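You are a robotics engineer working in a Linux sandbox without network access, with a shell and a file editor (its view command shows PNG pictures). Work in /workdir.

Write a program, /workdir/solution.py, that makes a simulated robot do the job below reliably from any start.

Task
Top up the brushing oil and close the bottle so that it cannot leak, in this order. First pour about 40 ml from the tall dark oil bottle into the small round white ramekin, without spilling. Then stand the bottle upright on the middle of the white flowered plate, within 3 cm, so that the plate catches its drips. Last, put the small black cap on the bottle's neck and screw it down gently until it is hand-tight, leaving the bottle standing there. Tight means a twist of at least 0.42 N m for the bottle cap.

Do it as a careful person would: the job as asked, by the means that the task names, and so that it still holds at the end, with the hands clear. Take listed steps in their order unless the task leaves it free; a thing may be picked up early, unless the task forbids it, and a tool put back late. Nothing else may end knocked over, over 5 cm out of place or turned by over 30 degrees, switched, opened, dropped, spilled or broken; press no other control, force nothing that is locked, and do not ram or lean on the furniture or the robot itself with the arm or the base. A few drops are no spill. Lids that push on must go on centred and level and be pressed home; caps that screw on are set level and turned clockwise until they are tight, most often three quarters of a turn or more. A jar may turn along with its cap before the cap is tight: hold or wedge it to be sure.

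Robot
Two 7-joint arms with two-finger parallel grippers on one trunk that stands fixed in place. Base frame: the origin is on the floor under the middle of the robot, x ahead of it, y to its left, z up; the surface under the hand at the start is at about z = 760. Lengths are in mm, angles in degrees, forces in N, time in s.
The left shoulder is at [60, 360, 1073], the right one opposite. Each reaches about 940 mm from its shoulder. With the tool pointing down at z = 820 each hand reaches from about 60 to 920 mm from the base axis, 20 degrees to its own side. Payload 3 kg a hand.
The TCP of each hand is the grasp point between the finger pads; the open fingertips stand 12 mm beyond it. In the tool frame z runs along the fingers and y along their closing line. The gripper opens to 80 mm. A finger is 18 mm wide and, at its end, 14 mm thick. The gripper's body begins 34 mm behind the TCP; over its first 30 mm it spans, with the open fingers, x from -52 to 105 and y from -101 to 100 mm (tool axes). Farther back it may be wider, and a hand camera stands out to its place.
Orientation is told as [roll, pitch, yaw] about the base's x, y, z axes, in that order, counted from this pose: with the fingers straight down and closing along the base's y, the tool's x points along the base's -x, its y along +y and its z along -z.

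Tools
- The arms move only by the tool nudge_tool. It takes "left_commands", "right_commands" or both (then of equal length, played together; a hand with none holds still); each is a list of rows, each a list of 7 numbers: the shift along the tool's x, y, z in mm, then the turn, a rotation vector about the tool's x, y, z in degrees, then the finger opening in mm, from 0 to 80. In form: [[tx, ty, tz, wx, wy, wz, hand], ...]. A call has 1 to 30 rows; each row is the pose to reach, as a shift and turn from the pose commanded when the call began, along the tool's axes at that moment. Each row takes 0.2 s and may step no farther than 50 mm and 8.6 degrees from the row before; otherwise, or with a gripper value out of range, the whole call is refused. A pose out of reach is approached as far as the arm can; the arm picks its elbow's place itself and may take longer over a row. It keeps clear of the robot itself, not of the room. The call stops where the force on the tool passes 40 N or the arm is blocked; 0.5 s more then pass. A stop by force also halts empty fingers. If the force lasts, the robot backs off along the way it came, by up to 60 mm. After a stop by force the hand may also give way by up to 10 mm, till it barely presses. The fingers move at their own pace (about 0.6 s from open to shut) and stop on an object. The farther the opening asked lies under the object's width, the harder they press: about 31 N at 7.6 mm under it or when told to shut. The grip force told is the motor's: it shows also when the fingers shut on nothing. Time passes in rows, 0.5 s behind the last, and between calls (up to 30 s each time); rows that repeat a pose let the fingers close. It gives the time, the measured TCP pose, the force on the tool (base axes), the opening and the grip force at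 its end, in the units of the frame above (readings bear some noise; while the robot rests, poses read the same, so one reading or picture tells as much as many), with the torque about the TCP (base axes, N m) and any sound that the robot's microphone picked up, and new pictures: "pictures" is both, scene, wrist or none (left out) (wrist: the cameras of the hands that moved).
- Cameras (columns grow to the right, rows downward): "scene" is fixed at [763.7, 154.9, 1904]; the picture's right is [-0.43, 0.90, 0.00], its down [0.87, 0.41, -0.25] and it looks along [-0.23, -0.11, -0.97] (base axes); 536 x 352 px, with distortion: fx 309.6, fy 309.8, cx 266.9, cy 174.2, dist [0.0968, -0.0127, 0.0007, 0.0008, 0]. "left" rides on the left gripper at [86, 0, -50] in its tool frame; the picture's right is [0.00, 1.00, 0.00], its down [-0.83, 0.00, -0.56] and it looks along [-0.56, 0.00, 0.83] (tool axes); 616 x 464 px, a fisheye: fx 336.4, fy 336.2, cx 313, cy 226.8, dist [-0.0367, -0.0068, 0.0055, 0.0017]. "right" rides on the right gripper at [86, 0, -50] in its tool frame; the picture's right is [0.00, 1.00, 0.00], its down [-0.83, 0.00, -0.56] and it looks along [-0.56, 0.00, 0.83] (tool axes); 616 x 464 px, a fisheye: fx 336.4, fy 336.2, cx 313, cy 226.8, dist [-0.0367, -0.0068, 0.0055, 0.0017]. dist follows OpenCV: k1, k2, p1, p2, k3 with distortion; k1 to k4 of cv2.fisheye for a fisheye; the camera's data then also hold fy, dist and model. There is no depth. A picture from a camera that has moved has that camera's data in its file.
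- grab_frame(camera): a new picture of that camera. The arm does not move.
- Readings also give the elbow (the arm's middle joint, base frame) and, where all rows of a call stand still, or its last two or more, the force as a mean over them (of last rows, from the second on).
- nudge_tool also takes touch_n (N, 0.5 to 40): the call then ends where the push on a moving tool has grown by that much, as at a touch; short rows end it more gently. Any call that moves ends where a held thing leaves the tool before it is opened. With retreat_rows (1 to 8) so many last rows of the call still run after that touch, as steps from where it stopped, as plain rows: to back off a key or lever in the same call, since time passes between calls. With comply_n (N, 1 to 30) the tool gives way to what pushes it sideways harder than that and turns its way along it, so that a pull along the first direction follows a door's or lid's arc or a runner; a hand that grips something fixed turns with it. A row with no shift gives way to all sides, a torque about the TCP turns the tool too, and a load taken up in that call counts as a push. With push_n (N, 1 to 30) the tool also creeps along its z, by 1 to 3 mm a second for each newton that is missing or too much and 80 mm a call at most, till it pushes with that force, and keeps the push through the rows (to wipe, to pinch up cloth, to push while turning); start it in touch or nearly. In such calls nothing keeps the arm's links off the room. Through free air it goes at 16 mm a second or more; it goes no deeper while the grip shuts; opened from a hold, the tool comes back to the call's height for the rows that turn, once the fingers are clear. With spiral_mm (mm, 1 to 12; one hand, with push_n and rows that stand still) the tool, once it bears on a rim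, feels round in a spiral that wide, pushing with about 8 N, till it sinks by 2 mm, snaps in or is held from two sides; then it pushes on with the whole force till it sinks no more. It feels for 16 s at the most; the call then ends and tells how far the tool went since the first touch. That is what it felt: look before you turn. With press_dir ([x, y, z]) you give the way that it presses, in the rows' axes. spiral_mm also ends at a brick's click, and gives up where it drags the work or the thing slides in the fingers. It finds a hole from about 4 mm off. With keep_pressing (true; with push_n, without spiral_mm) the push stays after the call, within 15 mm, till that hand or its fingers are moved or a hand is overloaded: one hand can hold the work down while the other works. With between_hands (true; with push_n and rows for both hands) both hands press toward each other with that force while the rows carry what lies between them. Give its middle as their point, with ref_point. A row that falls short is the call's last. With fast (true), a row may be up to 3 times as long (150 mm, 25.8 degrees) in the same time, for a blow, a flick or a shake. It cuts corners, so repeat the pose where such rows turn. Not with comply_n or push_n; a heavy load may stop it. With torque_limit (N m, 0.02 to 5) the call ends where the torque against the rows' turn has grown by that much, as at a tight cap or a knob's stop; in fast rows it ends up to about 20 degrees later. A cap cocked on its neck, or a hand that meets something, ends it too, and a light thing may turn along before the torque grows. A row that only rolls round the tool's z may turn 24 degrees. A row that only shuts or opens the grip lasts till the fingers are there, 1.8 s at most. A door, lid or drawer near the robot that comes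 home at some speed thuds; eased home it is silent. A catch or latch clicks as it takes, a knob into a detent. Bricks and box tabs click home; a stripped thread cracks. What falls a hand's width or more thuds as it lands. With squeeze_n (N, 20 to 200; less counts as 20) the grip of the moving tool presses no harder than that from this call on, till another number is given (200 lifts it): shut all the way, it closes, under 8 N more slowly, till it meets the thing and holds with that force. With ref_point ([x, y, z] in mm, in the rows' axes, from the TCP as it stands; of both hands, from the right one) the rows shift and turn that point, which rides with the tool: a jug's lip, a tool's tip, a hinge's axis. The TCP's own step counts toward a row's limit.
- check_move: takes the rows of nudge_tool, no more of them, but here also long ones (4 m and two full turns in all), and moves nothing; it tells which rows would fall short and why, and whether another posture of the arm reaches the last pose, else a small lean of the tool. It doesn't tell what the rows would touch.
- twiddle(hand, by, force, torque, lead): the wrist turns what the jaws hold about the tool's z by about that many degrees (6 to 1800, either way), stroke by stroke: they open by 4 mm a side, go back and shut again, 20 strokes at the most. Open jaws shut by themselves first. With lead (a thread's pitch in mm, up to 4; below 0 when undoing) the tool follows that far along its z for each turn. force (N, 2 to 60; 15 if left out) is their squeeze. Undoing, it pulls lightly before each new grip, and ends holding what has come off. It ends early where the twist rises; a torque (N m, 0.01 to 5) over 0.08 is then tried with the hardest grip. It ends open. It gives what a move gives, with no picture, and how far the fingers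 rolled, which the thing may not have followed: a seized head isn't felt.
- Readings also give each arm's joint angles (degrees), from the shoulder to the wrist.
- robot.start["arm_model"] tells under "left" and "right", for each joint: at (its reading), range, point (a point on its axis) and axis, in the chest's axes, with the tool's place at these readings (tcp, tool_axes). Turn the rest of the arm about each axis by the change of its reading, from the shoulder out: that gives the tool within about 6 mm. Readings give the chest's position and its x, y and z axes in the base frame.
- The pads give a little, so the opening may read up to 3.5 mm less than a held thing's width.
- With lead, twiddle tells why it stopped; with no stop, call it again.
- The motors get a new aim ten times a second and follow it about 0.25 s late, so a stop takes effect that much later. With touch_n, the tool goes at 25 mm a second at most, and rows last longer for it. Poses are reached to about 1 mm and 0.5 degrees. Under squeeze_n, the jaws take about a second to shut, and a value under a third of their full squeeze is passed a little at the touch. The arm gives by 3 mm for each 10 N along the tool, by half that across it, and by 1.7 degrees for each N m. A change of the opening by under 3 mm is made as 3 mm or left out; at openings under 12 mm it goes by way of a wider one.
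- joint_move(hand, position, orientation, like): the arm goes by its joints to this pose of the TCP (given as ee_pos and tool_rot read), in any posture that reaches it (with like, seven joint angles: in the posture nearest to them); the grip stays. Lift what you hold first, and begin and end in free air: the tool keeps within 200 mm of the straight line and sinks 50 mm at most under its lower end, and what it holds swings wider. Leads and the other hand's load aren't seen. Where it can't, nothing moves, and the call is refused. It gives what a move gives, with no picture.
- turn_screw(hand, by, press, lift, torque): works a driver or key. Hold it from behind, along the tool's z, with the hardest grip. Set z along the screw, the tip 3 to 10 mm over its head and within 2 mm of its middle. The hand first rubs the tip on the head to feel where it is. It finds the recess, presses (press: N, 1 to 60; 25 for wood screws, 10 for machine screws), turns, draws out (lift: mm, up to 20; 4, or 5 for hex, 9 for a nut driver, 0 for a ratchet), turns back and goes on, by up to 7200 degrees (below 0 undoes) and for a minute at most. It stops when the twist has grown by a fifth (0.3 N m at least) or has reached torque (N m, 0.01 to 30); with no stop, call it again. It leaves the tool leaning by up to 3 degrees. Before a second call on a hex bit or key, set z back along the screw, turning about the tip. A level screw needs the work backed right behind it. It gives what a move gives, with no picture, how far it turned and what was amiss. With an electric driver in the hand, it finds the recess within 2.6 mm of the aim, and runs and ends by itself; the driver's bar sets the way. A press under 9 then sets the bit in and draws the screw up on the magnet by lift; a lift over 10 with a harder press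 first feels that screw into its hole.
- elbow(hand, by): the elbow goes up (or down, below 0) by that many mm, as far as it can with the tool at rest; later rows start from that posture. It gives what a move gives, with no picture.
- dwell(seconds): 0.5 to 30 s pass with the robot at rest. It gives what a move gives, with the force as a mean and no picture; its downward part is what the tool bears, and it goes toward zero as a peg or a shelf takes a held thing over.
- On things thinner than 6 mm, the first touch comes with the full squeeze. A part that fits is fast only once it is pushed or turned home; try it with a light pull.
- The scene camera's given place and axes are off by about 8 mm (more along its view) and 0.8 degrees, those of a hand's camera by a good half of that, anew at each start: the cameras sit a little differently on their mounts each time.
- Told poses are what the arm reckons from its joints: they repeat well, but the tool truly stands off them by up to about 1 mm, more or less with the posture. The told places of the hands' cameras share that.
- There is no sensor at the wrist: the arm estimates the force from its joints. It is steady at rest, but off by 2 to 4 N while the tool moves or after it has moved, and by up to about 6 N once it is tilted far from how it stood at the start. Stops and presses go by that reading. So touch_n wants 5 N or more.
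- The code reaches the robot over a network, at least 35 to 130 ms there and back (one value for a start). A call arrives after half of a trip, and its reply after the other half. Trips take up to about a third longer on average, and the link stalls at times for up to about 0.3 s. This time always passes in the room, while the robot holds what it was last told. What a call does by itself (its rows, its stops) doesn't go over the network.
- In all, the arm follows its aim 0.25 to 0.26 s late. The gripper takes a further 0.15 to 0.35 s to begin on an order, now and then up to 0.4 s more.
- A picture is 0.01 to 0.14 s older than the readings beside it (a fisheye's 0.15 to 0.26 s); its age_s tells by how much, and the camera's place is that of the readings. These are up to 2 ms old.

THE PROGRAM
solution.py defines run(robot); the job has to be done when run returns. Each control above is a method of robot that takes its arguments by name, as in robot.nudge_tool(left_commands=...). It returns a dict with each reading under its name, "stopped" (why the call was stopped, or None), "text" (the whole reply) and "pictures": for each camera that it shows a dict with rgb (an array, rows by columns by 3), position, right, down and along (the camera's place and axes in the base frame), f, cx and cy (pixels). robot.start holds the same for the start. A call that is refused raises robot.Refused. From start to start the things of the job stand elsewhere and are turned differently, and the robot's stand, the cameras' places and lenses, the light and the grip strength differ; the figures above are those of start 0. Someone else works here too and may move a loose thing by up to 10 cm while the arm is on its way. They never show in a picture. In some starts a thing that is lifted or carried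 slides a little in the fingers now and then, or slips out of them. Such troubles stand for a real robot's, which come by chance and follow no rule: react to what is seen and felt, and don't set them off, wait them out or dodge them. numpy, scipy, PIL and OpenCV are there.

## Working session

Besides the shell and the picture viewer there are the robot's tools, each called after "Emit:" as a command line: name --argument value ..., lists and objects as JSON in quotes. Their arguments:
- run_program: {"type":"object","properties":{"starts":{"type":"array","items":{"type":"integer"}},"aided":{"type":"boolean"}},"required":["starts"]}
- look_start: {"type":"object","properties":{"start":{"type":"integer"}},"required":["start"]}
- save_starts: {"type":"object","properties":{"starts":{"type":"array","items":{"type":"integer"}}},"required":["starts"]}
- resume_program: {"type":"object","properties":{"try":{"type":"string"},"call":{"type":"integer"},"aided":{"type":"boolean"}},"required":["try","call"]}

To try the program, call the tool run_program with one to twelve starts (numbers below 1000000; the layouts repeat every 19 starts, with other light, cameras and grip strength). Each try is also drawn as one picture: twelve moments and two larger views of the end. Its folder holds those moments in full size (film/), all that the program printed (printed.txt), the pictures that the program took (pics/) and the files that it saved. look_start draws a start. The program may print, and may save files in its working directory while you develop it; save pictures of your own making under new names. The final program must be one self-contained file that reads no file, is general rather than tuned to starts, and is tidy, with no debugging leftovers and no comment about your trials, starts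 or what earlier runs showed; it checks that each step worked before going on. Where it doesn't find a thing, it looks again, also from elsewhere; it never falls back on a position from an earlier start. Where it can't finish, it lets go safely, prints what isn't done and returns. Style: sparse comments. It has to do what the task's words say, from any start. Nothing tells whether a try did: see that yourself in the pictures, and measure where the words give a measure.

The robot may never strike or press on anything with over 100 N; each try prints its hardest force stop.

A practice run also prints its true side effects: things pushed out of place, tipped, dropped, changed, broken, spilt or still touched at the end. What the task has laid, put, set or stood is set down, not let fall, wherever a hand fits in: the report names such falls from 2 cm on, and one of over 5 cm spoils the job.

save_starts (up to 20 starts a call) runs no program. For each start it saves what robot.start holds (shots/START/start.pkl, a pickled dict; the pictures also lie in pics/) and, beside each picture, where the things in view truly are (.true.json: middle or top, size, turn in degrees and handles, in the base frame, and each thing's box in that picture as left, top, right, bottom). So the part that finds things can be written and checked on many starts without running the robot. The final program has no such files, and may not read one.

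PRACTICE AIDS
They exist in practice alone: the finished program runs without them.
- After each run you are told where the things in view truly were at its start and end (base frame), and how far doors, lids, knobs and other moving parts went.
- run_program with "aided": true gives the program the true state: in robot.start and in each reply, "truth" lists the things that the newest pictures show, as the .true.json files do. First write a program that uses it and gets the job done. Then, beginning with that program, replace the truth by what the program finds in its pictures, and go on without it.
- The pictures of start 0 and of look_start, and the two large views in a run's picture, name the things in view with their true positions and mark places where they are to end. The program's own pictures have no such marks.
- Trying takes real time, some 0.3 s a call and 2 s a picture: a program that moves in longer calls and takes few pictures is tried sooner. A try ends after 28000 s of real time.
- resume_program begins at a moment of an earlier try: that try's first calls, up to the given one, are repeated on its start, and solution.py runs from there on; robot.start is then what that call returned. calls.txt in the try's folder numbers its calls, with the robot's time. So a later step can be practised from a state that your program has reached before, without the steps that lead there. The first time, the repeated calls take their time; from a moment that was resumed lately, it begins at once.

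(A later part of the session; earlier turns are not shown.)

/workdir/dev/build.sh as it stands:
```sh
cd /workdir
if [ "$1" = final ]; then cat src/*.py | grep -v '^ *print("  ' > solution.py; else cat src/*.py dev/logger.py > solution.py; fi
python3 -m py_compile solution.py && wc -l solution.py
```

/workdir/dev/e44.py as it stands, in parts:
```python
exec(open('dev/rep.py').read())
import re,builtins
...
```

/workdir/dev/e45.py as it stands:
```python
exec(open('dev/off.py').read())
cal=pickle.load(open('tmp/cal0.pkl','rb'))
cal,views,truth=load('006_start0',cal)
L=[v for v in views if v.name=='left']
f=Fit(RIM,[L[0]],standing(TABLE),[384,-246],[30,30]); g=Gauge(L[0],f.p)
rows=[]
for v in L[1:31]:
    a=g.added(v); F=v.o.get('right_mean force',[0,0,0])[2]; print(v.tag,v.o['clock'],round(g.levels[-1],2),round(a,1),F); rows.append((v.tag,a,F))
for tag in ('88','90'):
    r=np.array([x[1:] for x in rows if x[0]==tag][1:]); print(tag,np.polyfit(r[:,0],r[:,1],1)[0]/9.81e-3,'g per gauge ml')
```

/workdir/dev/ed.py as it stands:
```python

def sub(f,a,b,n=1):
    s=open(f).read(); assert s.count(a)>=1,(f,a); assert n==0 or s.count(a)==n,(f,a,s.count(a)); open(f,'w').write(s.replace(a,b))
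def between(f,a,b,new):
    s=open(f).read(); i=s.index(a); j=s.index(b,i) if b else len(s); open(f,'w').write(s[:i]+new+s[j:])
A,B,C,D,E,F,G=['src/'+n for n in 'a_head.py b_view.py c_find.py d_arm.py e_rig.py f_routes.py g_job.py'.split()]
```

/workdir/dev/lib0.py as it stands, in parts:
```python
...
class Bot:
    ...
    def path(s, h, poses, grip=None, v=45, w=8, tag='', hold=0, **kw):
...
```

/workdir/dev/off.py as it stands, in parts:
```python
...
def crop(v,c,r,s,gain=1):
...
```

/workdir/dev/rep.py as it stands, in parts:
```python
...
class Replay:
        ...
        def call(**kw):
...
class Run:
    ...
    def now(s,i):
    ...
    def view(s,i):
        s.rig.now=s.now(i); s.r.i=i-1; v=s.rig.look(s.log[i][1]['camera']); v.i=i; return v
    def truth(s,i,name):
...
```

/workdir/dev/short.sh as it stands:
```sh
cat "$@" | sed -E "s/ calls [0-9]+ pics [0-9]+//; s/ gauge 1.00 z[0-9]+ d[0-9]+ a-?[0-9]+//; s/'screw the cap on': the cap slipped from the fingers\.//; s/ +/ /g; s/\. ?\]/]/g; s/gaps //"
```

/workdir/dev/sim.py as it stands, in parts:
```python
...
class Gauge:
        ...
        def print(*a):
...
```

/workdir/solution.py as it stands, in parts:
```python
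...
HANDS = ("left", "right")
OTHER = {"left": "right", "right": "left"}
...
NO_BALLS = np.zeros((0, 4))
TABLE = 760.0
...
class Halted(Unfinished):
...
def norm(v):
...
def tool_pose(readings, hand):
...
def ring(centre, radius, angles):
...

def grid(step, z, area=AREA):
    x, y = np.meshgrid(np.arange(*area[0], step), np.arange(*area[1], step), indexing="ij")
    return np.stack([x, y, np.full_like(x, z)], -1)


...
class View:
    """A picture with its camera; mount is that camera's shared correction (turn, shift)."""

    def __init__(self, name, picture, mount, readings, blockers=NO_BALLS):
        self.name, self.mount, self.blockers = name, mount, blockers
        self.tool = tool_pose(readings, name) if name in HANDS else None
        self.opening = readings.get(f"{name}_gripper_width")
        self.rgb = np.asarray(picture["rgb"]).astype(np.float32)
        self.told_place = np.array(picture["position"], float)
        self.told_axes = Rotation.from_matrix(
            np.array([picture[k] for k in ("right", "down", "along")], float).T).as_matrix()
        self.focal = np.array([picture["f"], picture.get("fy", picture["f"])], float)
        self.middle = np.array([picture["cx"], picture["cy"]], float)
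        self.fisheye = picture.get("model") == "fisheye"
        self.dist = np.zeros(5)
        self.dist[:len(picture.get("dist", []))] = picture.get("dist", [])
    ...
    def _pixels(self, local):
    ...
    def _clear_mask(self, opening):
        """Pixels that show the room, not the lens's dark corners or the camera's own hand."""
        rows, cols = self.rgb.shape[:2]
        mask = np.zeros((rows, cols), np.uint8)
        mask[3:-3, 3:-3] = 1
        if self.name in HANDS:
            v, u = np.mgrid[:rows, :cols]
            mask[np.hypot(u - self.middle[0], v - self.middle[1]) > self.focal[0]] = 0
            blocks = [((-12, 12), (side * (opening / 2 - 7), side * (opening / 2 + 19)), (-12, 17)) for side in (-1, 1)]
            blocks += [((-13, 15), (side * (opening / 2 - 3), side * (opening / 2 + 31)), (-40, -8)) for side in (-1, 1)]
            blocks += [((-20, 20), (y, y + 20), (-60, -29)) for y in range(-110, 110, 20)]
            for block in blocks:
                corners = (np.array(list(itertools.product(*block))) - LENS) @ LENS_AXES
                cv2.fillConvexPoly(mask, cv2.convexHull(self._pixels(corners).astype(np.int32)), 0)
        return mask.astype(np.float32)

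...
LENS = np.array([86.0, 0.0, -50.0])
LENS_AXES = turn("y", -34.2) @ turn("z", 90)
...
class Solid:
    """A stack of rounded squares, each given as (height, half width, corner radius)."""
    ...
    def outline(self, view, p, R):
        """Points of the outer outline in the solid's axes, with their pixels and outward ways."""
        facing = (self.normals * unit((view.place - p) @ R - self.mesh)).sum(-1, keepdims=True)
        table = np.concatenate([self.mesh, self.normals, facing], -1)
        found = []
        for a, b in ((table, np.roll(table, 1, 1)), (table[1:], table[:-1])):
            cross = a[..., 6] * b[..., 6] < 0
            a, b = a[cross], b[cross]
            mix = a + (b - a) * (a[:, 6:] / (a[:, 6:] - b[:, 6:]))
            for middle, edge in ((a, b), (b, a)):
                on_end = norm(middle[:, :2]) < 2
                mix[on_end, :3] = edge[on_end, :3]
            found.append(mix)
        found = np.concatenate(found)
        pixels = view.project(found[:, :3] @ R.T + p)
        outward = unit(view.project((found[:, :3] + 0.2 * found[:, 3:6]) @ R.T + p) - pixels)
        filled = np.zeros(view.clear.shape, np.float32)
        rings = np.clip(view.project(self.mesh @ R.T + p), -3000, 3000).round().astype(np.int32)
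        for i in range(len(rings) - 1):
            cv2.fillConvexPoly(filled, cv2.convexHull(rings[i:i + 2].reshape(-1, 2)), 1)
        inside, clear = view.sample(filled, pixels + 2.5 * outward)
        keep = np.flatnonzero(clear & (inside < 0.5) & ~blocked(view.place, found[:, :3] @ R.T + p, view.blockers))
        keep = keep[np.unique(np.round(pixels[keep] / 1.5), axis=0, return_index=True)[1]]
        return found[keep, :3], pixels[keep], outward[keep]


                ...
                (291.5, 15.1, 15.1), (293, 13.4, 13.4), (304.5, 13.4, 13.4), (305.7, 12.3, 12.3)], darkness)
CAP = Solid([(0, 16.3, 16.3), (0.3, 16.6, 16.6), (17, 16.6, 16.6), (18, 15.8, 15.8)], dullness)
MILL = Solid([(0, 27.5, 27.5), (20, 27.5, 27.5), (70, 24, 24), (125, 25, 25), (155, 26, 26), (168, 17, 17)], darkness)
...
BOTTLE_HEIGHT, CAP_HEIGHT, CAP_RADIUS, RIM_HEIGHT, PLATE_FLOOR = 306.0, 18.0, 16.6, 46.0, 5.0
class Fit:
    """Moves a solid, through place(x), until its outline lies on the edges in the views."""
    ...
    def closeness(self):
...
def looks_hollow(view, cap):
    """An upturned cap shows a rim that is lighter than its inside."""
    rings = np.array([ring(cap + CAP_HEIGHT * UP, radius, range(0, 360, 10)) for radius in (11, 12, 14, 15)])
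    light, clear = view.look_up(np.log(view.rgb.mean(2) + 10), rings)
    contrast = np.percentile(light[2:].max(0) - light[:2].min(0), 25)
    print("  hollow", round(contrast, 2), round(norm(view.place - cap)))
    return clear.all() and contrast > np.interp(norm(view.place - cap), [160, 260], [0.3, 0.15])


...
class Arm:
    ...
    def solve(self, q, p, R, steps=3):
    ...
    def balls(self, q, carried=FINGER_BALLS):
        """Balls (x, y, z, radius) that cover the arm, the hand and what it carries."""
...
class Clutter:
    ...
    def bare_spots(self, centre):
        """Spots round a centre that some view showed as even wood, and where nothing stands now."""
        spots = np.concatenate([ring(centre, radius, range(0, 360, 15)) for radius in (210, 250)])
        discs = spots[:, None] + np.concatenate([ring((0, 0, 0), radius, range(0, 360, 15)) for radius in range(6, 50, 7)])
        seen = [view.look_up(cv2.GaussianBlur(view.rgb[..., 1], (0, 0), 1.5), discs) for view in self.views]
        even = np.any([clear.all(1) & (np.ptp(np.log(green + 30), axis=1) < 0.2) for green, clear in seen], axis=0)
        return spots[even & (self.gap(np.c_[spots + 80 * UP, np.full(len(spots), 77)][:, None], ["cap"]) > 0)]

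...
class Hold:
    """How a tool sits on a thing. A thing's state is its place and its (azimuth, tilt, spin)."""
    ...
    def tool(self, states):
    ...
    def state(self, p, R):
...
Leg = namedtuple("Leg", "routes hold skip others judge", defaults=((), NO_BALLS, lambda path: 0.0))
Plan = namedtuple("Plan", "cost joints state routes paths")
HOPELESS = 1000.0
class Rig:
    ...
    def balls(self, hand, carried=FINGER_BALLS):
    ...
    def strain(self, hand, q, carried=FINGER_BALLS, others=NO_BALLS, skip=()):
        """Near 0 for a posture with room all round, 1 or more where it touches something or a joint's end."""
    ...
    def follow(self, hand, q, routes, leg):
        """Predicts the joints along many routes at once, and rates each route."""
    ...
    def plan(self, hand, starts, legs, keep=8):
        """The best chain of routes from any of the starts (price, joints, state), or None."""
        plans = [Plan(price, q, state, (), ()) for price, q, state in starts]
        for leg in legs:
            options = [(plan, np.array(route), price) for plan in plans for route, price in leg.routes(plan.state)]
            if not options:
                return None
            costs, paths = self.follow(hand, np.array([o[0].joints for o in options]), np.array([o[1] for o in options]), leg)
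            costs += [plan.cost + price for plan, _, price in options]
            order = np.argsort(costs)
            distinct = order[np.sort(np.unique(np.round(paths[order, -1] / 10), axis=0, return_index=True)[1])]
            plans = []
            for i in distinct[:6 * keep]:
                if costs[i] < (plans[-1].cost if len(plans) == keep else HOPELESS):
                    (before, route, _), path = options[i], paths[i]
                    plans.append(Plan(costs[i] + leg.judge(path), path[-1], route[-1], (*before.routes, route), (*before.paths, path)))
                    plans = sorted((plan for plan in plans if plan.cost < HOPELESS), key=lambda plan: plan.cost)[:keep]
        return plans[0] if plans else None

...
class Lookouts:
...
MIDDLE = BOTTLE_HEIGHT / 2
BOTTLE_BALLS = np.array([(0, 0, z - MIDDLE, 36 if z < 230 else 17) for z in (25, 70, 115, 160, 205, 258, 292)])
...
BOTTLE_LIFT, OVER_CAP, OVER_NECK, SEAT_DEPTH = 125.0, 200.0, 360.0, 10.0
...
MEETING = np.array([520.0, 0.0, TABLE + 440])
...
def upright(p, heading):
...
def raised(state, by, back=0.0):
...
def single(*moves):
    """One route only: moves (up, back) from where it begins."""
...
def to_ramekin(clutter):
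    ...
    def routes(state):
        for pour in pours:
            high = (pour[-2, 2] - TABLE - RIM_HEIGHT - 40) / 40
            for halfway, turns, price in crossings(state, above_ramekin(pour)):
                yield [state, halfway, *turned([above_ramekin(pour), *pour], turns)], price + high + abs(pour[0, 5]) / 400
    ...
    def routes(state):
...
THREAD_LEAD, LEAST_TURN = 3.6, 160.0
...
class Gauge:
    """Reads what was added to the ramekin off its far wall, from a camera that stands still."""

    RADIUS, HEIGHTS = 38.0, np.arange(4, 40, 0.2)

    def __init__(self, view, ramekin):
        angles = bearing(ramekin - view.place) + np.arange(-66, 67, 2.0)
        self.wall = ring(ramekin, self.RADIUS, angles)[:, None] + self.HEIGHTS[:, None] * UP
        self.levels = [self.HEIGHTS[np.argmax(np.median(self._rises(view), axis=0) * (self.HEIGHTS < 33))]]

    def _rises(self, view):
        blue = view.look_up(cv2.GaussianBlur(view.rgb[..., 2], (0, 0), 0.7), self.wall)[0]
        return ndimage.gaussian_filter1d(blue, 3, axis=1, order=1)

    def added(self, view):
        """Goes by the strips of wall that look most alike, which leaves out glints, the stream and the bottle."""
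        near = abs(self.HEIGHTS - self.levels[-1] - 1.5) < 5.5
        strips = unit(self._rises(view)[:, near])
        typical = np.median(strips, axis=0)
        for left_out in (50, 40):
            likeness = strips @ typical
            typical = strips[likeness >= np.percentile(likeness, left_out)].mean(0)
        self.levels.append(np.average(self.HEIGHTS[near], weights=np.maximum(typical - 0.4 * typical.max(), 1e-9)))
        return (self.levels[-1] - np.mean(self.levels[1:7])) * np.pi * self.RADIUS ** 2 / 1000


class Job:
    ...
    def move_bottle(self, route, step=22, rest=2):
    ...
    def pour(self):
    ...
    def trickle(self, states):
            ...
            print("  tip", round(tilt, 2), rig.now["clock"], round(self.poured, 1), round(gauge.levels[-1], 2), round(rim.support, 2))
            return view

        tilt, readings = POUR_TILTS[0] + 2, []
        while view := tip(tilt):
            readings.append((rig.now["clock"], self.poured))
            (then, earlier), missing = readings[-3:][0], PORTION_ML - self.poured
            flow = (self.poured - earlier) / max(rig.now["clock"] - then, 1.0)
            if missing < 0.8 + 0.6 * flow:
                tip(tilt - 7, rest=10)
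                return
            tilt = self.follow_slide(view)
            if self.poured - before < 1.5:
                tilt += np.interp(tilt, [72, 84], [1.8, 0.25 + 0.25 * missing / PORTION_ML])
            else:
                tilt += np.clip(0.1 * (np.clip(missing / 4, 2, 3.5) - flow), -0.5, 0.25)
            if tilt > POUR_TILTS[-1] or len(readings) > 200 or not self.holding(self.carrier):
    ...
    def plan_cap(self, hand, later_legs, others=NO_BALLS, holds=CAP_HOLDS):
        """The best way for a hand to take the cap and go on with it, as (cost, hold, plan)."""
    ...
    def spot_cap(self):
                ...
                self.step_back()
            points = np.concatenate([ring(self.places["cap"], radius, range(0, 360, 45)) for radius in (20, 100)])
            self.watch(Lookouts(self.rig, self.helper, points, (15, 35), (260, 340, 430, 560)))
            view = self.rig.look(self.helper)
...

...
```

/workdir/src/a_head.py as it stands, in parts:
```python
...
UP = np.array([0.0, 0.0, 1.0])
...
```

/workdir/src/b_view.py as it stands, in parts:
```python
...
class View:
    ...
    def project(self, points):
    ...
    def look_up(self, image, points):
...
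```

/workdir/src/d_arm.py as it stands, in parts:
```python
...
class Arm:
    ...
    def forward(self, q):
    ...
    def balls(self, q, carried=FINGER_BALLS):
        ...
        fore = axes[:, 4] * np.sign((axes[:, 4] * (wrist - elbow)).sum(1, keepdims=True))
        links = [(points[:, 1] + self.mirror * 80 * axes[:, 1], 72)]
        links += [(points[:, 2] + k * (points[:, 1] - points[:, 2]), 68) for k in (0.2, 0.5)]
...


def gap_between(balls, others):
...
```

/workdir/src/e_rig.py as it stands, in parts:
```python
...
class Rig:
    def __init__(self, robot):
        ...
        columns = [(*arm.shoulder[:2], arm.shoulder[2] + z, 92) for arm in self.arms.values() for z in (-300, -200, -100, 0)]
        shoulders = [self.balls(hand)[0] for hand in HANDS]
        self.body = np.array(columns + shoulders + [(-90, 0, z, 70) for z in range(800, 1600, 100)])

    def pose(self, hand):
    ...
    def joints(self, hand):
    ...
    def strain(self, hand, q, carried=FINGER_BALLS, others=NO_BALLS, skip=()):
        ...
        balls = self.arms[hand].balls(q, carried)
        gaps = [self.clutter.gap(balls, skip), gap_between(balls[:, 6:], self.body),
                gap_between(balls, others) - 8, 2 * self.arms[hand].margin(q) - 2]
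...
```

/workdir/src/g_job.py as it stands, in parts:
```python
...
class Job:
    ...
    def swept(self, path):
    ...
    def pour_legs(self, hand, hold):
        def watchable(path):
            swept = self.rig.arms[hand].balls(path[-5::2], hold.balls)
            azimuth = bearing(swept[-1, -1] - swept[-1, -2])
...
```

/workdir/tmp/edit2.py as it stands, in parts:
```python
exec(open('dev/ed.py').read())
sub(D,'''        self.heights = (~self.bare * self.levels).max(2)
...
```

```bash
cd /workdir && export OMP_NUM_THREADS=1 OPENBLAS_NUM_THREADS=1 && cat >> dev/e45.py <<'E'
ims=[]
for i in (5,12,14,16,17,18,19,20):
    v=L[i]; im,o=crop(v,v.project(f.p+25*UP),80,2); 
    un=v.look_up(v.rgb,g.wall)[0].transpose(1,0,2)[::-1,:,::-1]
    ims.append(np.vstack([im,cv2.resize(un.astype(np.uint8),(320,180))]))
cv2.imwrite('tmp/o.png',np.vstack([np.hstack(ims[:4]),np.hstack(ims[4:])]))
E
python3 dev/e45.py >/dev/null; python3 dev/t10.py 2>&1 | sed -n 12,32p | cut -c1-100
```

```text
9 86 102.5 -8.14 38.26 14.9 z@38 15.25 0.29
10 88 111.8 0 37.88 15.33 z@38 15.17 0.26
11 88 113.4 -9.0 37.34 17.27 z@38 16.39 0.41
12 88 115.0 -8.97 37.71 17.58 z@38 17.2 0.39
13 88 116.6 -8.94 37.69 18.31 z@38 17.9 0.39
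14 88 118.2 -8.91 37.91 18.64 z@38 18.52 0.41
15 88 120.8 -8.9 37.85 19.12 z@38 18.92 0.34
16 88 123.4 -8.87 37.81 19.8 z@38 19.54 0.4
17 88 128.0 -8.78 37.9 19.34 z@38 19.22 0.26
18 88 136.6 -8.77 38.09 19.2 z@38 19.32 0.28
19 90 146.0 0 38.41 18.96 z@38 19.52 0.42
20 90 147.6 -7.54 38.01 24.28 z@38 24.29 0.43
21 90 149.2 -7.39 38.28 27.07 z@38 27.43 0.49
22 90 150.8 -7.3 38.75 28.9 z@38 29.82 0.46
23 90 152.4 -7.26 38.46 30.97 z@38 31.54 0.37
24 90 155.0 -7.14 38.16 33.51 z@38 33.7 0.44
25 90 157.6 -7.06 38.47 34.82 z@38 35.34 0.38
26 90 162.2 -6.97 39.5 36.01 z@38 37.77 0.41
27 90 170.8 -6.86 40.35 38.28 z@38 40.89 0.33
28 92 180.1 0 40.18 37.3 z@38 39.74 0.12
29 92 181.7 -5.78 40.44 40.8 z@38 43.57 0.37
```

View /workdir/tmp/o.png

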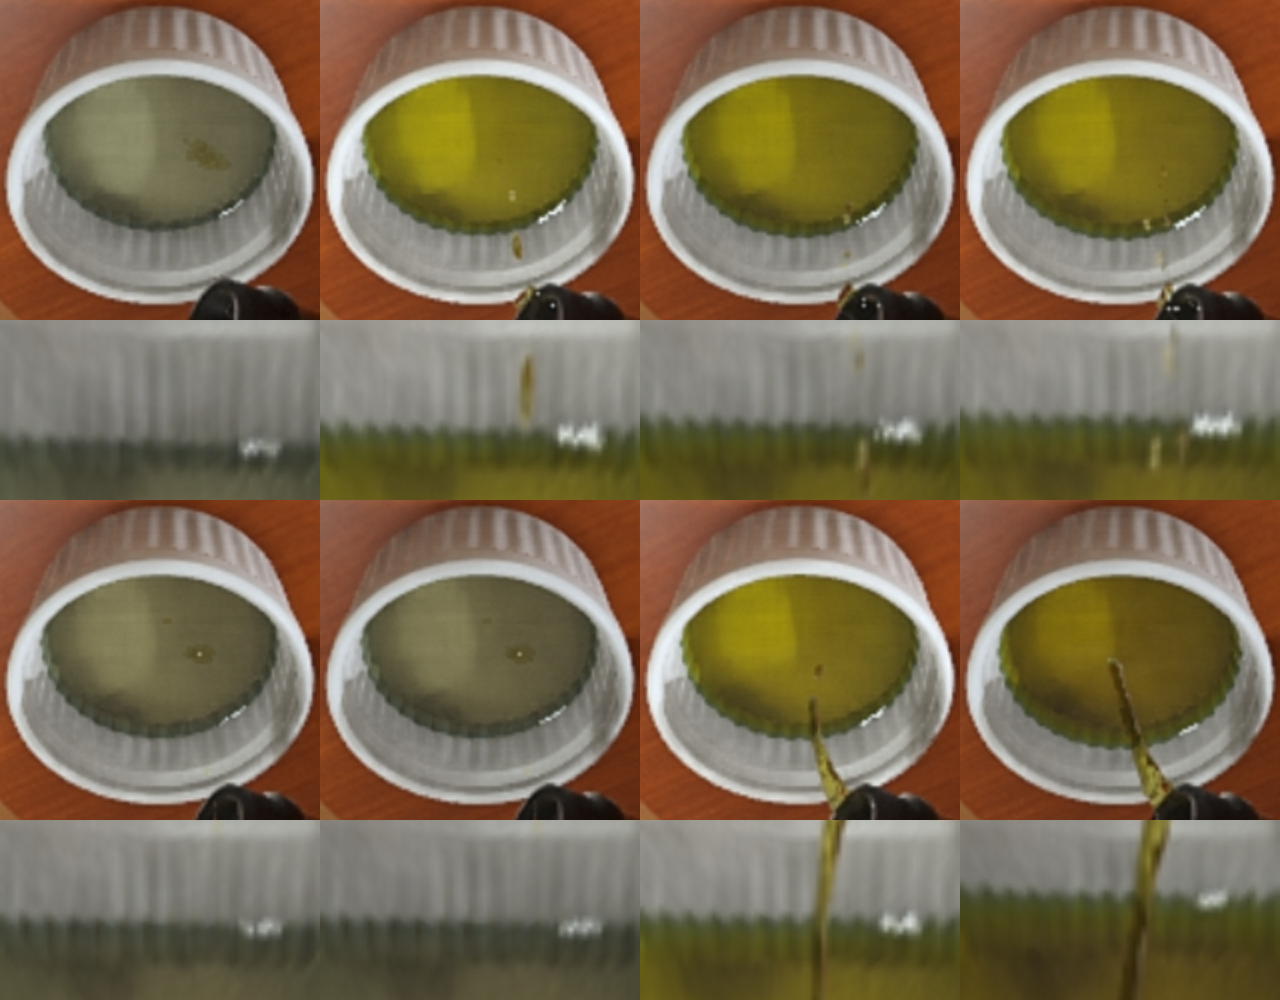

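```bash
cd /workdir && export OMP_NUM_THREADS=1 OPENBLAS_NUM_THREADS=1 && python3 - <<'E'
exec(open('dev/ed.py').read())
sub(G,'RADIUS, HEIGHTS = 38.0,','RADIUS, HEIGHTS = 37.5,')
sub(G,'if missing < 0.8 + 0.6 * flow:','if missing < 0.45 * flow:')
E
sh dev/build.sh final; awk 'length>120{print FILENAME":"NR": "length}' solution.py | wc -l; awk 'length>120{print NR": "$0}' solution.py; cat > dev/lint.py <<'E'
import ast,re,collections
src=open('solution.py').read(); t=ast.parse(src)
for f in ast.walk(t):
    if isinstance(f,ast.FunctionDef):
        st={n.id for n in ast.walk(f) if isinstance(n,ast.Name) and isinstance(n.ctx,ast.Store)}|{a.arg for a in f.args.args}
        ld={n.id for n in ast.walk(f) if isinstance(n,ast.Name) and isinstance(n.ctx,ast.Load)}
        u=[x for x in st-ld if not x.startswith('_') and x!='self']
        if u: print('unused',f.name,u)
loads=collections.Counter([n.id for n in ast.walk(t) if isinstance(n,ast.Name) and isinstance(n.ctx,ast.Load)]+[n.attr for n in ast.walk(t) if isinstance(n,ast.Attribute) and isinstance(n.ctx,ast.Load)])
for n in ast.walk(t):
    name=n.name if isinstance(n,(ast.FunctionDef,ast.ClassDef)) else n.id if isinstance(n,ast.Name) else n.attr if isinstance(n,ast.Attribute) else (n.asname or n.name) if isinstance(n,ast.alias) else None
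    if name and not loads[name] and not name.startswith('_'): print('never read',name)
E
python3 dev/lint.py; sh dev/short.sh tmp/s0.txt
```

```text
1831 solution.py
22
175:             blocks += [((-13, 15), (side * (opening / 2 - 3), side * (opening / 2 + 31)), (-40, -8)) for side in (-1, 1)]
348: BOTTLE = Solid([(0, 25, 9), (1.5, 28, 12), (5, 29, 12), (210, 29, 12), (220, 28.4, 13), (230, 26.2, 16), (238, 22.5, 18),
438:     others = [Fit(CAP, views, lying, [*p[:2], heading], [20, 20, 30]) for heading in range(0, 180, 36) if fit.closeness() < 0.7]
476:             values, clear = view.look_up(shade, np.stack([points + height * UP + k * beside * across for k in (0, -1, 1)]))
577:         centres = np.concatenate([np.stack([c for c, _ in links], 1), p[:, None] + on_tool[:, :3] @ R.transpose(0, 2, 1)], 1)
637:         discs = spots[:, None] + np.concatenate([ring((0, 0, 0), radius, range(0, 360, 15)) for radius in range(6, 50, 7)])
643:         return np.array([(*(p + z * UP), radius) for name, p in self.places.items() for radius, height in self.POSTS[name]
691:         columns = [(*arm.shoulder[:2], arm.shoulder[2] + z, 92) for arm in self.arms.values() for z in (-300, -200, -100, 0)]
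730:                     q[live], error = self.arms[hand].solve(q[live], *leg.hold.tool(routes[live, i] + share * steps[live, i]))
744:             costs, paths = self.follow(hand, np.array([o[0].joints for o in options]), np.array([o[1] for o in options]), leg)
752:                     plans.append(Plan(costs[i] + leg.judge(path), path[-1], route[-1], (*before.routes, route), (*before.paths, path)))
766:             strains = np.array([self.strain(hand, a + k * (b - a), others=others) for k in np.linspace(0.06, 1, 16)]) ** 0.4
794:                 stopped = self.call("joint_move", hand, position=p.tolist(), orientation=angles.tolist(), like=q.tolist())
875:         choices = np.array(list(itertools.product(range(0, 360, 20), 180 - np.array(zeniths), range(0, 360, 45), distances)))
990:                 yield [state, halfway, *turned([above_ramekin(pour), *pour], turns)], price + high + abs(pour[0, 5]) / 400
1035:                 yield [state, *(upright(end + up * UP, state[3]) for up in (0, OVER_CAP))], norm(end - MEETING) / 200 - room / 50
1298:         points = np.r_[ring(ramekin + 20 * UP, Gauge.RADIUS, range(0, 360, 20)), ring(ramekin + 110 * UP, 80, range(0, 360, 60))]
1365:             return [Leg(single((BOTTLE_LIFT, 0)), hold, ["bottle"]), *later_legs(hand, Hold(hold.offset, hold.R, BOTTLE_BALLS))]
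1494:                 self.move_bottle([upright(self.places["plate"] + (PLATE_FLOOR + MIDDLE + height) * UP, above[3])], step=12)
1569:                 cost = plan.cost + self.plan_cap(OTHER[hand], self.neck_legs, self.rig.arms[hand].balls(plan.joints)[0])[0]
1608:                 if not seen or norm(self.places["cap"] - planned[:3]) > 12 or abs(skew) > 12 or round(self.cap_top[2]) != way_up:
1763:         stopped = rig.call("twiddle", hand, by=by, force=25, torque=torque, lead=THREAD_LEAD if by > 0 else -THREAD_LEAD)
never read run
0 0 25s [18. 20] rr h44 Done.
0 1 18s [ 8. 26] rl h44 Done.
0 2 40s [12. 17] rcr h55 Done.
```

```bash
cd /workdir && export OMP_NUM_THREADS=1 OPENBLAS_NUM_THREADS=1 && cp -r src bak/src_1215 && python3 - <<'E'
exec(open('dev/ed.py').read())
sub(B,'''    """A picture with its camera; mount is that camera's shared correction (turn, shift)."""

    def __init__(self, name, picture, mount, readings, blockers=NO_BALLS):
        self.name, self.mount, self.blockers = name, mount, blockers
        self.tool = tool_pose(readings, name) if name in HANDS else None
        self.opening = readings.get(f"{name}_gripper_width")
''','''    """A hand camera's picture; mount is that camera's shared correction (turn, shift)."""

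    def __init__(self, hand, picture, mount, readings, blockers):
        self.mount, self.blockers = mount, blockers
        self.tool, self.opening = tool_pose(readings, hand), readings[f"{hand}_gripper_width"]
''')
between(B,'        if self.name in HANDS:','        return mask.astype','''        v, u = np.mgrid[:rows, :cols]
        mask[np.hypot(u - self.middle[0], v - self.middle[1]) > self.focal[0]] = 0
        blocks = [((-12, 12), (side * (opening / 2 - 7), side * (opening / 2 + 19)), (-12, 17)) for side in (-1, 1)]
        blocks += [((-13, 15), (side * (opening / 2 - 3), side * (opening / 2 + 31)), (-40, -8)) for side in (-1, 1)]
        blocks += [((-20, 20), (y, y + 20), (-60, -29)) for y in range(-110, 110, 20)]
        for block in blocks:
            corners = (np.array(list(itertools.product(*block))) - LENS) @ LENS_AXES
            cv2.fillConvexPoly(mask, cv2.convexHull(self._pixels(corners).astype(np.int32)), 0)
''')
between(C,'BOTTLE = Solid(','CAP = Solid','''BOTTLE = Solid([(0, 25, 9), (1.5, 28, 12), (5, 29, 12), (210, 29, 12), (220, 28.4, 13), (230, 26.2, 16),
                (238, 22.5, 18), (245, 17.8, 17), (251, 15, 15), (259, 13.8, 13.8), (286, 13.3, 13.3),
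                (288, 15.1, 15.1), (291.5, 15.1, 15.1), (293, 13.4, 13.4), (304.5, 13.4, 13.4), (305.7, 12.3, 12.3)],
               darkness)
''')
sub(C,'''    others = [Fit(CAP, views, lying, [*p[:2], heading], [20, 20, 30]) for heading in range(0, 180, 36) if fit.closeness() < 0.7]
''','''    if fit.closeness() >= 0.7:
        return fit
    others = [Fit(CAP, views, lying, [*p[:2], heading], [20, 20, 30]) for heading in range(0, 180, 36)]
''')
sub(C,'''            values, clear = view.look_up(shade, np.stack([points + height * UP + k * beside * across for k in (0, -1, 1)]))
''','''            rung = np.stack([points + height * UP + k * beside * across for k in (0, -1, 1)])
            values, clear = view.look_up(shade, rung)
''')
sub(D,'''        centres = np.concatenate([np.stack([c for c, _ in links], 1), p[:, None] + on_tool[:, :3] @ R.transpose(0, 2, 1)], 1)
''','''        centres = np.hstack([np.stack([c for c, _ in links], 1), p[:, None] + on_tool[:, :3] @ R.transpose(0, 2, 1)])
''')
sub(D,'''        spots = np.concatenate([ring(centre, radius, range(0, 360, 15)) for radius in (210, 250)])
        discs = spots[:, None] + np.concatenate([ring((0, 0, 0), radius, range(0, 360, 15)) for radius in range(6, 50, 7)])
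''','''        spots = rings(centre, (210, 250), 15)
        discs = spots[:, None] + rings((0, 0, 0), range(6, 50, 7), 15)
''')
sub(A,'''def grid(''','''def rings(centre, radii, step):
    return np.concatenate([ring(centre, radius, range(0, 360, step)) for radius in radii])


def grid(''')
sub(C,'''        rings = np.clip(view.project(self.mesh @ R.T + p), -3000, 3000).round().astype(np.int32)
        for i in range(len(rings) - 1):
            cv2.fillConvexPoly(filled, cv2.convexHull(rings[i:i + 2].reshape(-1, 2)), 1)
''','''        layers = np.clip(view.project(self.mesh @ R.T + p), -3000, 3000).round().astype(np.int32)
        for i in range(len(layers) - 1):
            cv2.fillConvexPoly(filled, cv2.convexHull(layers[i:i + 2].reshape(-1, 2)), 1)
''')
sub(C,'''    rings = np.array([ring(cap + CAP_HEIGHT * UP, radius, range(0, 360, 10)) for radius in (11, 12, 14, 15)])
    light, clear = view.look_up(np.log(view.rgb.mean(2) + 10), rings)
''','''    points = rings(cap + CAP_HEIGHT * UP, (11, 12, 14, 15), 10).reshape(4, -1, 3)
    light, clear = view.look_up(np.log(view.rgb.mean(2) + 10), points)
''')
sub(G,'''            points = np.concatenate([ring(self.places["cap"], radius, range(0, 360, 45)) for radius in (20, 100)])
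''','''            points = rings(self.places["cap"], (20, 100), 45)
''')
sub(D,'''        return np.array([(*(p + z * UP), radius) for name, p in self.places.items() for radius, height in self.POSTS[name]
                         for z in range(30, height - radius, 25)]).reshape(-1, 4)
''','''        return np.array([(*(p + z * UP), radius) for name, p in self.places.items()
                         for radius, height in self.POSTS[name] for z in range(30, height - radius, 25)]).reshape(-1, 4)
''')
sub(E,'''        columns = [(*arm.shoulder[:2], arm.shoulder[2] + z, 92) for arm in self.arms.values() for z in (-300, -200, -100, 0)]
''','''        columns = [(*(arm.shoulder - down * UP), 92) for arm in self.arms.values() for down in range(0, 400, 100)]
''')
sub(E,'''                    q[live], error = self.arms[hand].solve(q[live], *leg.hold.tool(routes[live, i] + share * steps[live, i]))
''','''                    poses = leg.hold.tool(routes[live, i] + share * steps[live, i])
                    q[live], error = self.arms[hand].solve(q[live], *poses)
''')
sub(E,'''            costs, paths = self.follow(hand, np.array([o[0].joints for o in options]), np.array([o[1] for o in options]), leg)
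            costs += [plan.cost + price for plan, _, price in options]
''','''            befores, routes, prices = zip(*options)
            costs, paths = self.follow(hand, np.array([plan.joints for plan in befores]), np.array(routes), leg)
            costs += np.add([plan.cost for plan in befores], prices)
''')
between(E,'                    (before, route, _), path = options[i]','        return plans[0] if','''                    cost = costs[i] + leg.judge(paths[i])
                    if cost < HOPELESS:
                        plan = Plan(cost, paths[i, -1], routes[i][-1],
                                    (*befores[i].routes, routes[i]), (*befores[i].paths, paths[i]))
                        plans = sorted([*plans, plan], key=lambda plan: plan.cost)[:keep]
''')
sub(E,'''            strains = np.array([self.strain(hand, a + k * (b - a), others=others) for k in np.linspace(0.06, 1, 16)]) ** 0.4
''','''            line = [a + k * (b - a) for k in np.linspace(0.06, 1, 16)]
            strains = np.array([self.strain(hand, q, others=others) for q in line]) ** 0.4
''')
sub(E,'''                stopped = self.call("joint_move", hand, position=p.tolist(), orientation=angles.tolist(), like=q.tolist())
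                if stopped:
                    raise Halted(f"the {hand} arm was stopped: {stopped}")
''','''                if self.call("joint_move", hand, position=p.tolist(), orientation=angles.tolist(), like=q.tolist()):
                    raise Halted(f"the {hand} arm was stopped: {self.now['stopped']}")
''')
sub(E,'''        choices = np.array(list(itertools.product(range(0, 360, 20), 180 - np.array(zeniths), range(0, 360, 45), distances)))
''','''        azimuths, rolls = range(0, 360, 20), range(0, 360, 45)
        choices = np.array(list(itertools.product(azimuths, 180 - np.array(zeniths), rolls, distances)))
''')
sub(F,'''            high = (pour[-2, 2] - TABLE - RIM_HEIGHT - 40) / 40
''','''            awkward = (pour[-2, 2] - TABLE - RIM_HEIGHT - 40) / 40 + abs(pour[0, 5]) / 400
''')
sub(F,'price + high + abs(pour[0, 5]) / 400','price + awkward')
sub(F,'''                yield [state, *(upright(end + up * UP, state[3]) for up in (0, OVER_CAP))], norm(end - MEETING) / 200 - room / 50
''','''                goal = upright(end, state[3])
                yield [state, goal, raised(goal, OVER_CAP)], norm(end - MEETING) / 200 - room / 50
''')
sub(G,'''np.r_[ring(ramekin + 20 * UP, Gauge.RADIUS, range(0, 360, 20)), ring(ramekin + 110 * UP, 80, range(0, 360, 60))]''',
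'''np.r_[rings(ramekin + 20 * UP, [Gauge.RADIUS], 20), rings(ramekin + 110 * UP, [80], 60)]''')
sub(G,'''            return [Leg(single((BOTTLE_LIFT, 0)), hold, ["bottle"]), *later_legs(hand, Hold(hold.offset, hold.R, BOTTLE_BALLS))]
''','''            lifted = Hold(hold.offset, hold.R, BOTTLE_BALLS)
            return [Leg(single((BOTTLE_LIFT, 0)), hold, ["bottle"]), *later_legs(hand, lifted)]
''')
sub(G,'''                self.move_bottle([upright(self.places["plate"] + (PLATE_FLOOR + MIDDLE + height) * UP, above[3])], step=12)
''','''                middle = self.places["plate"] + (PLATE_FLOOR + MIDDLE + height) * UP
                self.move_bottle([upright(middle, above[3])], step=12)
''')
sub(G,'''                cost = plan.cost + self.plan_cap(OTHER[hand], self.neck_legs, self.rig.arms[hand].balls(plan.joints)[0])[0]
''','''                steadying = self.rig.arms[hand].balls(plan.joints)[0]
                cost = plan.cost + self.plan_cap(OTHER[hand], self.neck_legs, steadying)[0]
''')
sub(G,'''                if not seen or norm(self.places["cap"] - planned[:3]) > 12 or abs(skew) > 12 or round(self.cap_top[2]) != way_up:
''','''                moved = norm(self.places["cap"] - planned[:3]) > 12 or abs(skew) > 12
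                if not seen or moved or round(self.cap_top[2]) != way_up:
''')
sub(G,'''        stopped = rig.call("twiddle", hand, by=by, force=25, torque=torque, lead=THREAD_LEAD if by > 0 else -THREAD_LEAD)
''','''        lead = THREAD_LEAD if by > 0 else -THREAD_LEAD
        stopped = rig.call("twiddle", hand, by=float(by), force=25, torque=float(torque), lead=lead)
''')
sub('dev/rep.py','v.i=i; return v',"v.i=i; v.name=s.log[i][1]['camera']; return v")
E
sh dev/build.sh final; awk 'length>120{print NR": "$0}' solution.py; python3 dev/lint.py; sleep 400; sh dev/short.sh tmp/s0.txt
```

```text
1848 solution.py
never read run
0 0 25s [18. 20] rr h44 Done.
0 1 18s [ 8. 26] rl h44 Done.
0 2 40s [12. 17] rcr h55 Done.
0 3 28s [25. 24] rr h44 Done.
0 4 28s [10. 20] rr h44 Done.
0 5 24s [25. 26] lr h55 Done.
0 6 26s [ 2. 29] lcr h44 Done.
0 7 22s [13. 21] rr h44 Done.
0 8 16s [16. 19] lr h44 Done.
0 9 16s [ 9. 18] ll h77 Done.
0 10 23s [16. 23] lr h44 Done.
0 11 46s [16. 26] rcr h44 Done.
0 12 28s [13. 29] lcr h55 Done.
0 13 23s [16. 18] rl h44 Done.
0 14 24s [16. 17] rr h44 Done.
0 15 19s [10. 18] lr h51 Done.
0 16 15s [ 9. 26] lr h44 Done.
0 17 25s [22. 14] rr h44 Done.
0 18 37s [ 9. 24] llr h53 'pour the oil': the right arm found no free way. Done.
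```

```bash
cd /workdir && export OMP_NUM_THREADS=1 OPENBLAS_NUM_THREADS=1 && sh dev/short.sh tmp/s_a.txt | tail -10; grep -h "plan 5" runs/028_start123/debug.txt; V=1 python3 dev/sim.py 0 18 | cut -c1-150 | head -24
```

```text
0 2 36s [12. 17] rcr h55 Done.
0 3 29s [25. 24] rr h44 Done.
0 4 29s [17. 21] rr h44 Done.
0 5 24s [26. 26] lr h55 Done.
0 6 25s [ 2. 29] lcr h44 Done.
0 7 21s [13. 21] rr h44 Done.
0 8 16s [16. 19] lr h44 Done.
0 9 14s [ 9. 18] ll h77 Done.
0 10 27s [10. 23] lr h44 Done.
0 11 86s [16. 26] rcr h44 Done.
[40]   plan 5 5 1.7 [ 398.1   42.6  867.3 -100.    98.    40. ]
1   free cap 0.5425673376084773
8   grasp left 134.0 [800.4  -23.56 913.    32.     0.     0.  ] 1.8
9   plan 5 5 1.54 [ 319.96 -230.98  867.29  100.     98.      0.  ]
9 Setback in the step 'pour the oil': the right arm found no free way.
  File "/workdir/src/g_job.py", line 789, in run
  File "/workdir/src/g_job.py", line 375, in pour
  File "/workdir/src/g_job.py", line 143, in watch
  File "/workdir/src/e_rig.py", line 220, in settle
  File "/workdir/src/e_rig.py", line 161, in reach

9   plan 2 1 0.21 [ 800.4   -23.56 1038.      0.      0.      0.  ]
10   set down bottle changed by as much as was asked [800.4  -23.56 912.91]
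28   grasp left 134.0 [800.4  -23.56 913.    -0.     0.     0.  ] 1.5
29   plan 5 5 1.4 [415.05  30.27 867.29 220.    98.   -40.  ]
30 Poured 39 ml.
30   plan 3 3 0.04 [ 555.69    9.77 1043.    270.      0.      0.  ]
31   set down bottle changed by as much as was asked [555.69   9.77 916.47]
31 The bottle stands 0 mm from the plate's middle.
34   steady option right 90.00000000000006 0.08 1.68 3.06
35   steady option right 5.684341886080802e-14 0.14 1.68 2.48
35   grasp right 188.0 [555.69   9.77 918.     0.     0.     0.  ] 0.14
37   cap plan left 2.24 [ 0.    0.   15.83] [800.03  80.95 960.   -40.     0.     0.  ] [ 555.69    9.77 1061.    -60.      0.      0.  ] [0. 0. 1.]
37   seat -1.666666666665833 -1.666666666665833 [0. 0. 0.] [ 0.   -0.   -1.67]
37   plan 2 1 0.59 [ 555.69    9.77 1061.    -60.      0.      0.  ]
```

```bash
cd /workdir && export OMP_NUM_THREADS=1 OPENBLAS_NUM_THREADS=1 && grep -n "\.body" src/*.py dev/sim.py; python3 - <<'E'
exec(open('dev/ed.py').read())
sub(E,'''        shoulders = [self.balls(hand)[0] for hand in HANDS]
        self.body = np.array(columns + shoulders + [(-90, 0, z, 70) for z in range(800, 1600, 100)])
''','''        mast = [(-90, 0, z, 70) for z in range(800, 1600, 100)]
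        self.body = {hand: np.array([*columns, *mast, self.balls(OTHER[hand])[0]]) for hand in HANDS}
''')
sub(E,'gap_between(balls[:, 6:], self.body)','gap_between(balls[:, 6:], self.body[hand])')
E
V=1 python3 dev/sim.py 0 18 | cut -c1-150 | head -12; grep -h -E "plan 5|grasp" runs/028_start132/debug.txt runs/026_start113/debug.txt runs/024_start75/debug.txt
```

```text
src/e_rig.py:47:        self.body = np.array(columns + shoulders + [(-90, 0, z, 70) for z in range(800, 1600, 100)])
src/e_rig.py:71:        gaps = [self.clutter.gap(balls, skip), gap_between(balls[:, 6:], self.body),
1   free cap 0.5425673376084773
8   grasp left 134.0 [800.4  -23.56 913.    32.     0.     0.  ] 1.8
9   plan 5 5 1.54 [ 319.96 -230.98  867.29  100.     98.      0.  ]
9 Setback in the step 'pour the oil': the right arm found no free way.
  File "/workdir/src/g_job.py", line 789, in run
  File "/workdir/src/g_job.py", line 375, in pour
  File "/workdir/src/g_job.py", line 143, in watch
  File "/workdir/src/e_rig.py", line 220, in settle
  File "/workdir/src/e_rig.py", line 161, in reach

9   plan 2 1 0.21 [ 800.4   -23.56 1038.      0.      0.      0.  ]
10   set down bottle changed by as much as was asked [800.4  -23.56 912.91]
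[16]   grasp left 134.0 [801.4 -22.9 913.   37.4   0.    0. ] 1.91
[40]   plan 5 5 1.51 [ 373.4 -210.7  867.3  120.    98.   -40. ]
[54]   plan 5 5 1.23 [412.3  37.3 867.3 220.   98.    0. ]
[65]   plan 5 5 1.15 [414.4  31.3 867.3 220.   98.    0. ]
[173]   grasp right 188.0 [553.3   9.2 918.   -0.1   0.    0. ] 0.14
[16]   grasp left 134.0 [800.9 -24.  913.   34.2   0.    0. ] 1.71
[40]   plan 5 5 1.46 [ 320.2 -230.2  867.3  100.    98.     0. ]
[208]   grasp left 188.0 [556.6   9.4 918.   45.1   0.    0. ] 0.08
[16]   grasp left 134.0 [799.9 -23.8 913.   36.5   0.    0. ] 2.31
[40]   plan 5 5 1.39 [ 319.8 -226.8  867.3  100.    98.     0. ]
[175]   grasp right 188.0 [554.3  12.9 918.  134.8   0.    0. ] 0.09
```

```bash
cd /workdir && export OMP_NUM_THREADS=1 OPENBLAS_NUM_THREADS=1 && cat > dev/e46.py <<'E'
src=open('dev/sim.py').read()
a,b=src.split("if __name__")
exec(a)
_reach=Rig.reach
def reach(s,hand,goals,others):
    try: return _reach(s,hand,goals,others)
    except Unfinished:
        P=builtins.print; P('FAIL',hand,len(goals),s.joints(hand),s.joints(OTHER[hand]))
        for q in [s.joints(hand),*goals[:4]]:
            B=s.arms[hand].balls(q)[0]; d=cdist(B[:,:3],others[:,:3])-B[:,3:]-others[:,3]; k=np.unravel_index(d.argmin(),d.shape)
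            P(q.round(),s.arms[hand].forward(q)[0].round(),s.strain(hand,q[None],others=others),d.min().round(),k,d[0].min().round())
        raise
Rig.reach=reach
exec("if __name__"+b)
E
N=0 python3 dev/e46.py 0 18 | cut -c1-200
```

```text
FAIL right 0 [ 11.65 -44.91   8.45 112.79   2.2   82.02  19.49] [ 55.38  59.3   34.56  39.79 -31.55 122.44  -3.89]
[ 12. -45.   8. 113.   2.  82.  19.] [[ 372. -213. 1437.]] [0.] 107.0 (np.int64(0), np.int64(18)) 107.0
0 18 9s calls 29 pics 19 gaps [23. 82.] l  GAVE UP
```

```bash
cd /workdir && export OMP_NUM_THREADS=1 OPENBLAS_NUM_THREADS=1 && cat > dev/e46.py <<'E'
src=open('dev/sim.py').read()
a,b=src.split("if __name__")
exec(a)
_w=RealJob.watch
def watch(s,L,liking=np.zeros_like,path=None):
    try: return _w(s,L,liking,path)
    except Unfinished:
        P=builtins.print; sw=s.swept(path); P(len(L.q),sw.shape)
        c=L.costs(sw[-5::2],liking); P(np.sort(c)[:8]); P(np.sort(L.costs(sw,liking))[:8])
        for i in np.argsort(c)[:5]:
            B=s.rig.arms[s.helper].balls(L.q[i])[0]; out=[]
            for o in sw:
                d=cdist(B[:,:3],o[:,:3])-B[:,3:]-o[:,3]; k=np.unravel_index(d.argmin(),d.shape); out.append((int(d.min()),int(k[0]),int(k[1])))
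            P(L.q[i].round(),out)
        raise
RealJob.watch=watch
exec("if __name__"+b)
E
N=0 python3 dev/e46.py 0 18 | cut -c1-200
```

```text
971 (8, 41, 4)
[0.39 0.41 0.45 0.59 0.67 0.68 0.71 0.72]
[1001.59 1001.63 1001.91 1001.93 1002.14 1002.18 1002.31 1002.43]
[ 6. 37. 25. 99. 14. 99. 61.] [(-49, 1, 10), (-7, 3, 12), (25, 2, 10), (64, 2, 10), (76, 3, 12), (88, 23, 11), (77, 23, 17), (65, 23, 22)]
[ 14.  35.  16.  99.  18. 100.  57.] [(-48, 3, 11), (-7, 1, 10), (23, 2, 10), (61, 2, 10), (80, 3, 12), (88, 23, 11), (77, 23, 17), (65, 23, 22)]
[-2. 39. 34. 99. 10. 98. 65.] [(-53, 3, 12), (-22, 3, 12), (15, 3, 12), (57, 3, 12), (71, 3, 12), (85, 0, 10), (77, 23, 17), (65, 23, 22)]
[ 14.  38.  16.  87.  18. 109.  61.] [(-61, 3, 11), (-18, 1, 10), (16, 2, 10), (54, 2, 10), (67, 3, 12), (87, 3, 12), (83, 4, 12), (69, 4, 12)]
[ 11.  29.  14. 107.  23.  92. 100.] [(-23, 3, 10), (12, 2, 10), (39, 2, 10), (77, 2, 10), (84, 23, 11), (63, 23, 11), (56, 23, 11), (55, 23, 11)]
0 18 10s calls 29 pics 19 gaps [23. 82.] l  GAVE UP
```

```bash
cd /workdir && export OMP_NUM_THREADS=1 OPENBLAS_NUM_THREADS=1 && python3 - <<'E'
exec(open('dev/ed.py').read())
sub(G,'balls(path[-5::2], hold.balls)','balls(path[[-8, -5, -3, -1]], hold.balls)')
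sub(D,'self.mirror * 80 * axes[:, 1], 72)','self.mirror * 80 * axes[:, 1], 68)')
E
(timeout 3000 python3 dev/sim.py 0,2,4 > tmp/s0.txt 2>&1 &); (timeout 3000 python3 dev/sim.py 1,3,7 > tmp/s1.txt 2>&1 &); sleep 575;  sh dev/short.sh tmp/s0.txt tmp/s1.txt
```

```text
0 0 26s [18. 20] rr h44 Done.
0 1 18s [18. 26] rr h44 Done.
0 2 39s [12. 29] rcr h44 Done.
0 3 27s [25. 24] rr h44 Done.
0 4 27s [10. 20] rr h44 Done.
0 5 24s [25. 26] lr h55 Done.
0 6 26s [ 2. 29] lcr h44 Done.
0 7 22s [13. 21] rr h44 Done.
0 8 16s [16. 19] lr h44 Done.
0 9 16s [ 9. 18] ll h77 Done.
0 10 24s [16. 23] lr h44 Done.
0 11 47s [16. 26] rcr h44 Done.
0 12 32s [13. 29] lcr h55 Done.
0 13 24s [16. 18] rl h44 Done.
0 14 27s [16. 17] rr h44 Done.
0 15 21s [10. 18] lr h51 Done.
0 16 37s [ 9. 18] rl h44 Done.
0 17 27s [22. 14] rr h44 Done.
0 18 45s [ 9. 26] lcl h55 Done.
2 0 29s [18. 20] rr h44 moved ramekin [ 343. -317] Done.
1 0 49s [23. 20] rrr h44 moved bottle [671. 132] Done.
1 1 34s [ 8. 26] rll h44 moved bottle [737. -90] Done.
1 2 58s [12. 17] rrcr h44 moved bottle [750. -40] Done.
1 3 35s [18. 29] rrl h44 moved bottle [800. -78] Done.
1 4 41s [20. 23] rrr h44 moved bottle [ 703. -103] Done.
1 5 38s [25. 26] llr h55 moved bottle [831. -36] Done.
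1 6 118s [ 4. 28] llrcrccr h121 moved bottle [926. 76] Done.
1 7 37s [13. 18] rrr h44 moved bottle [785. 22] Done.
1 8 29s [13. 17] lrr h44 moved bottle [841. -24] Done.
1 9 30s [ 9. 18] llcl h55 moved bottle [731. 11] Done.
1 10 36s [19. 23] llr h44 moved bottle [744. -51] Done.
1 11 59s [16. 26] rrcr h44 moved bottle [ 757. -128] Done.
```

```bash
sleep 575
```

```text
(no output)
```

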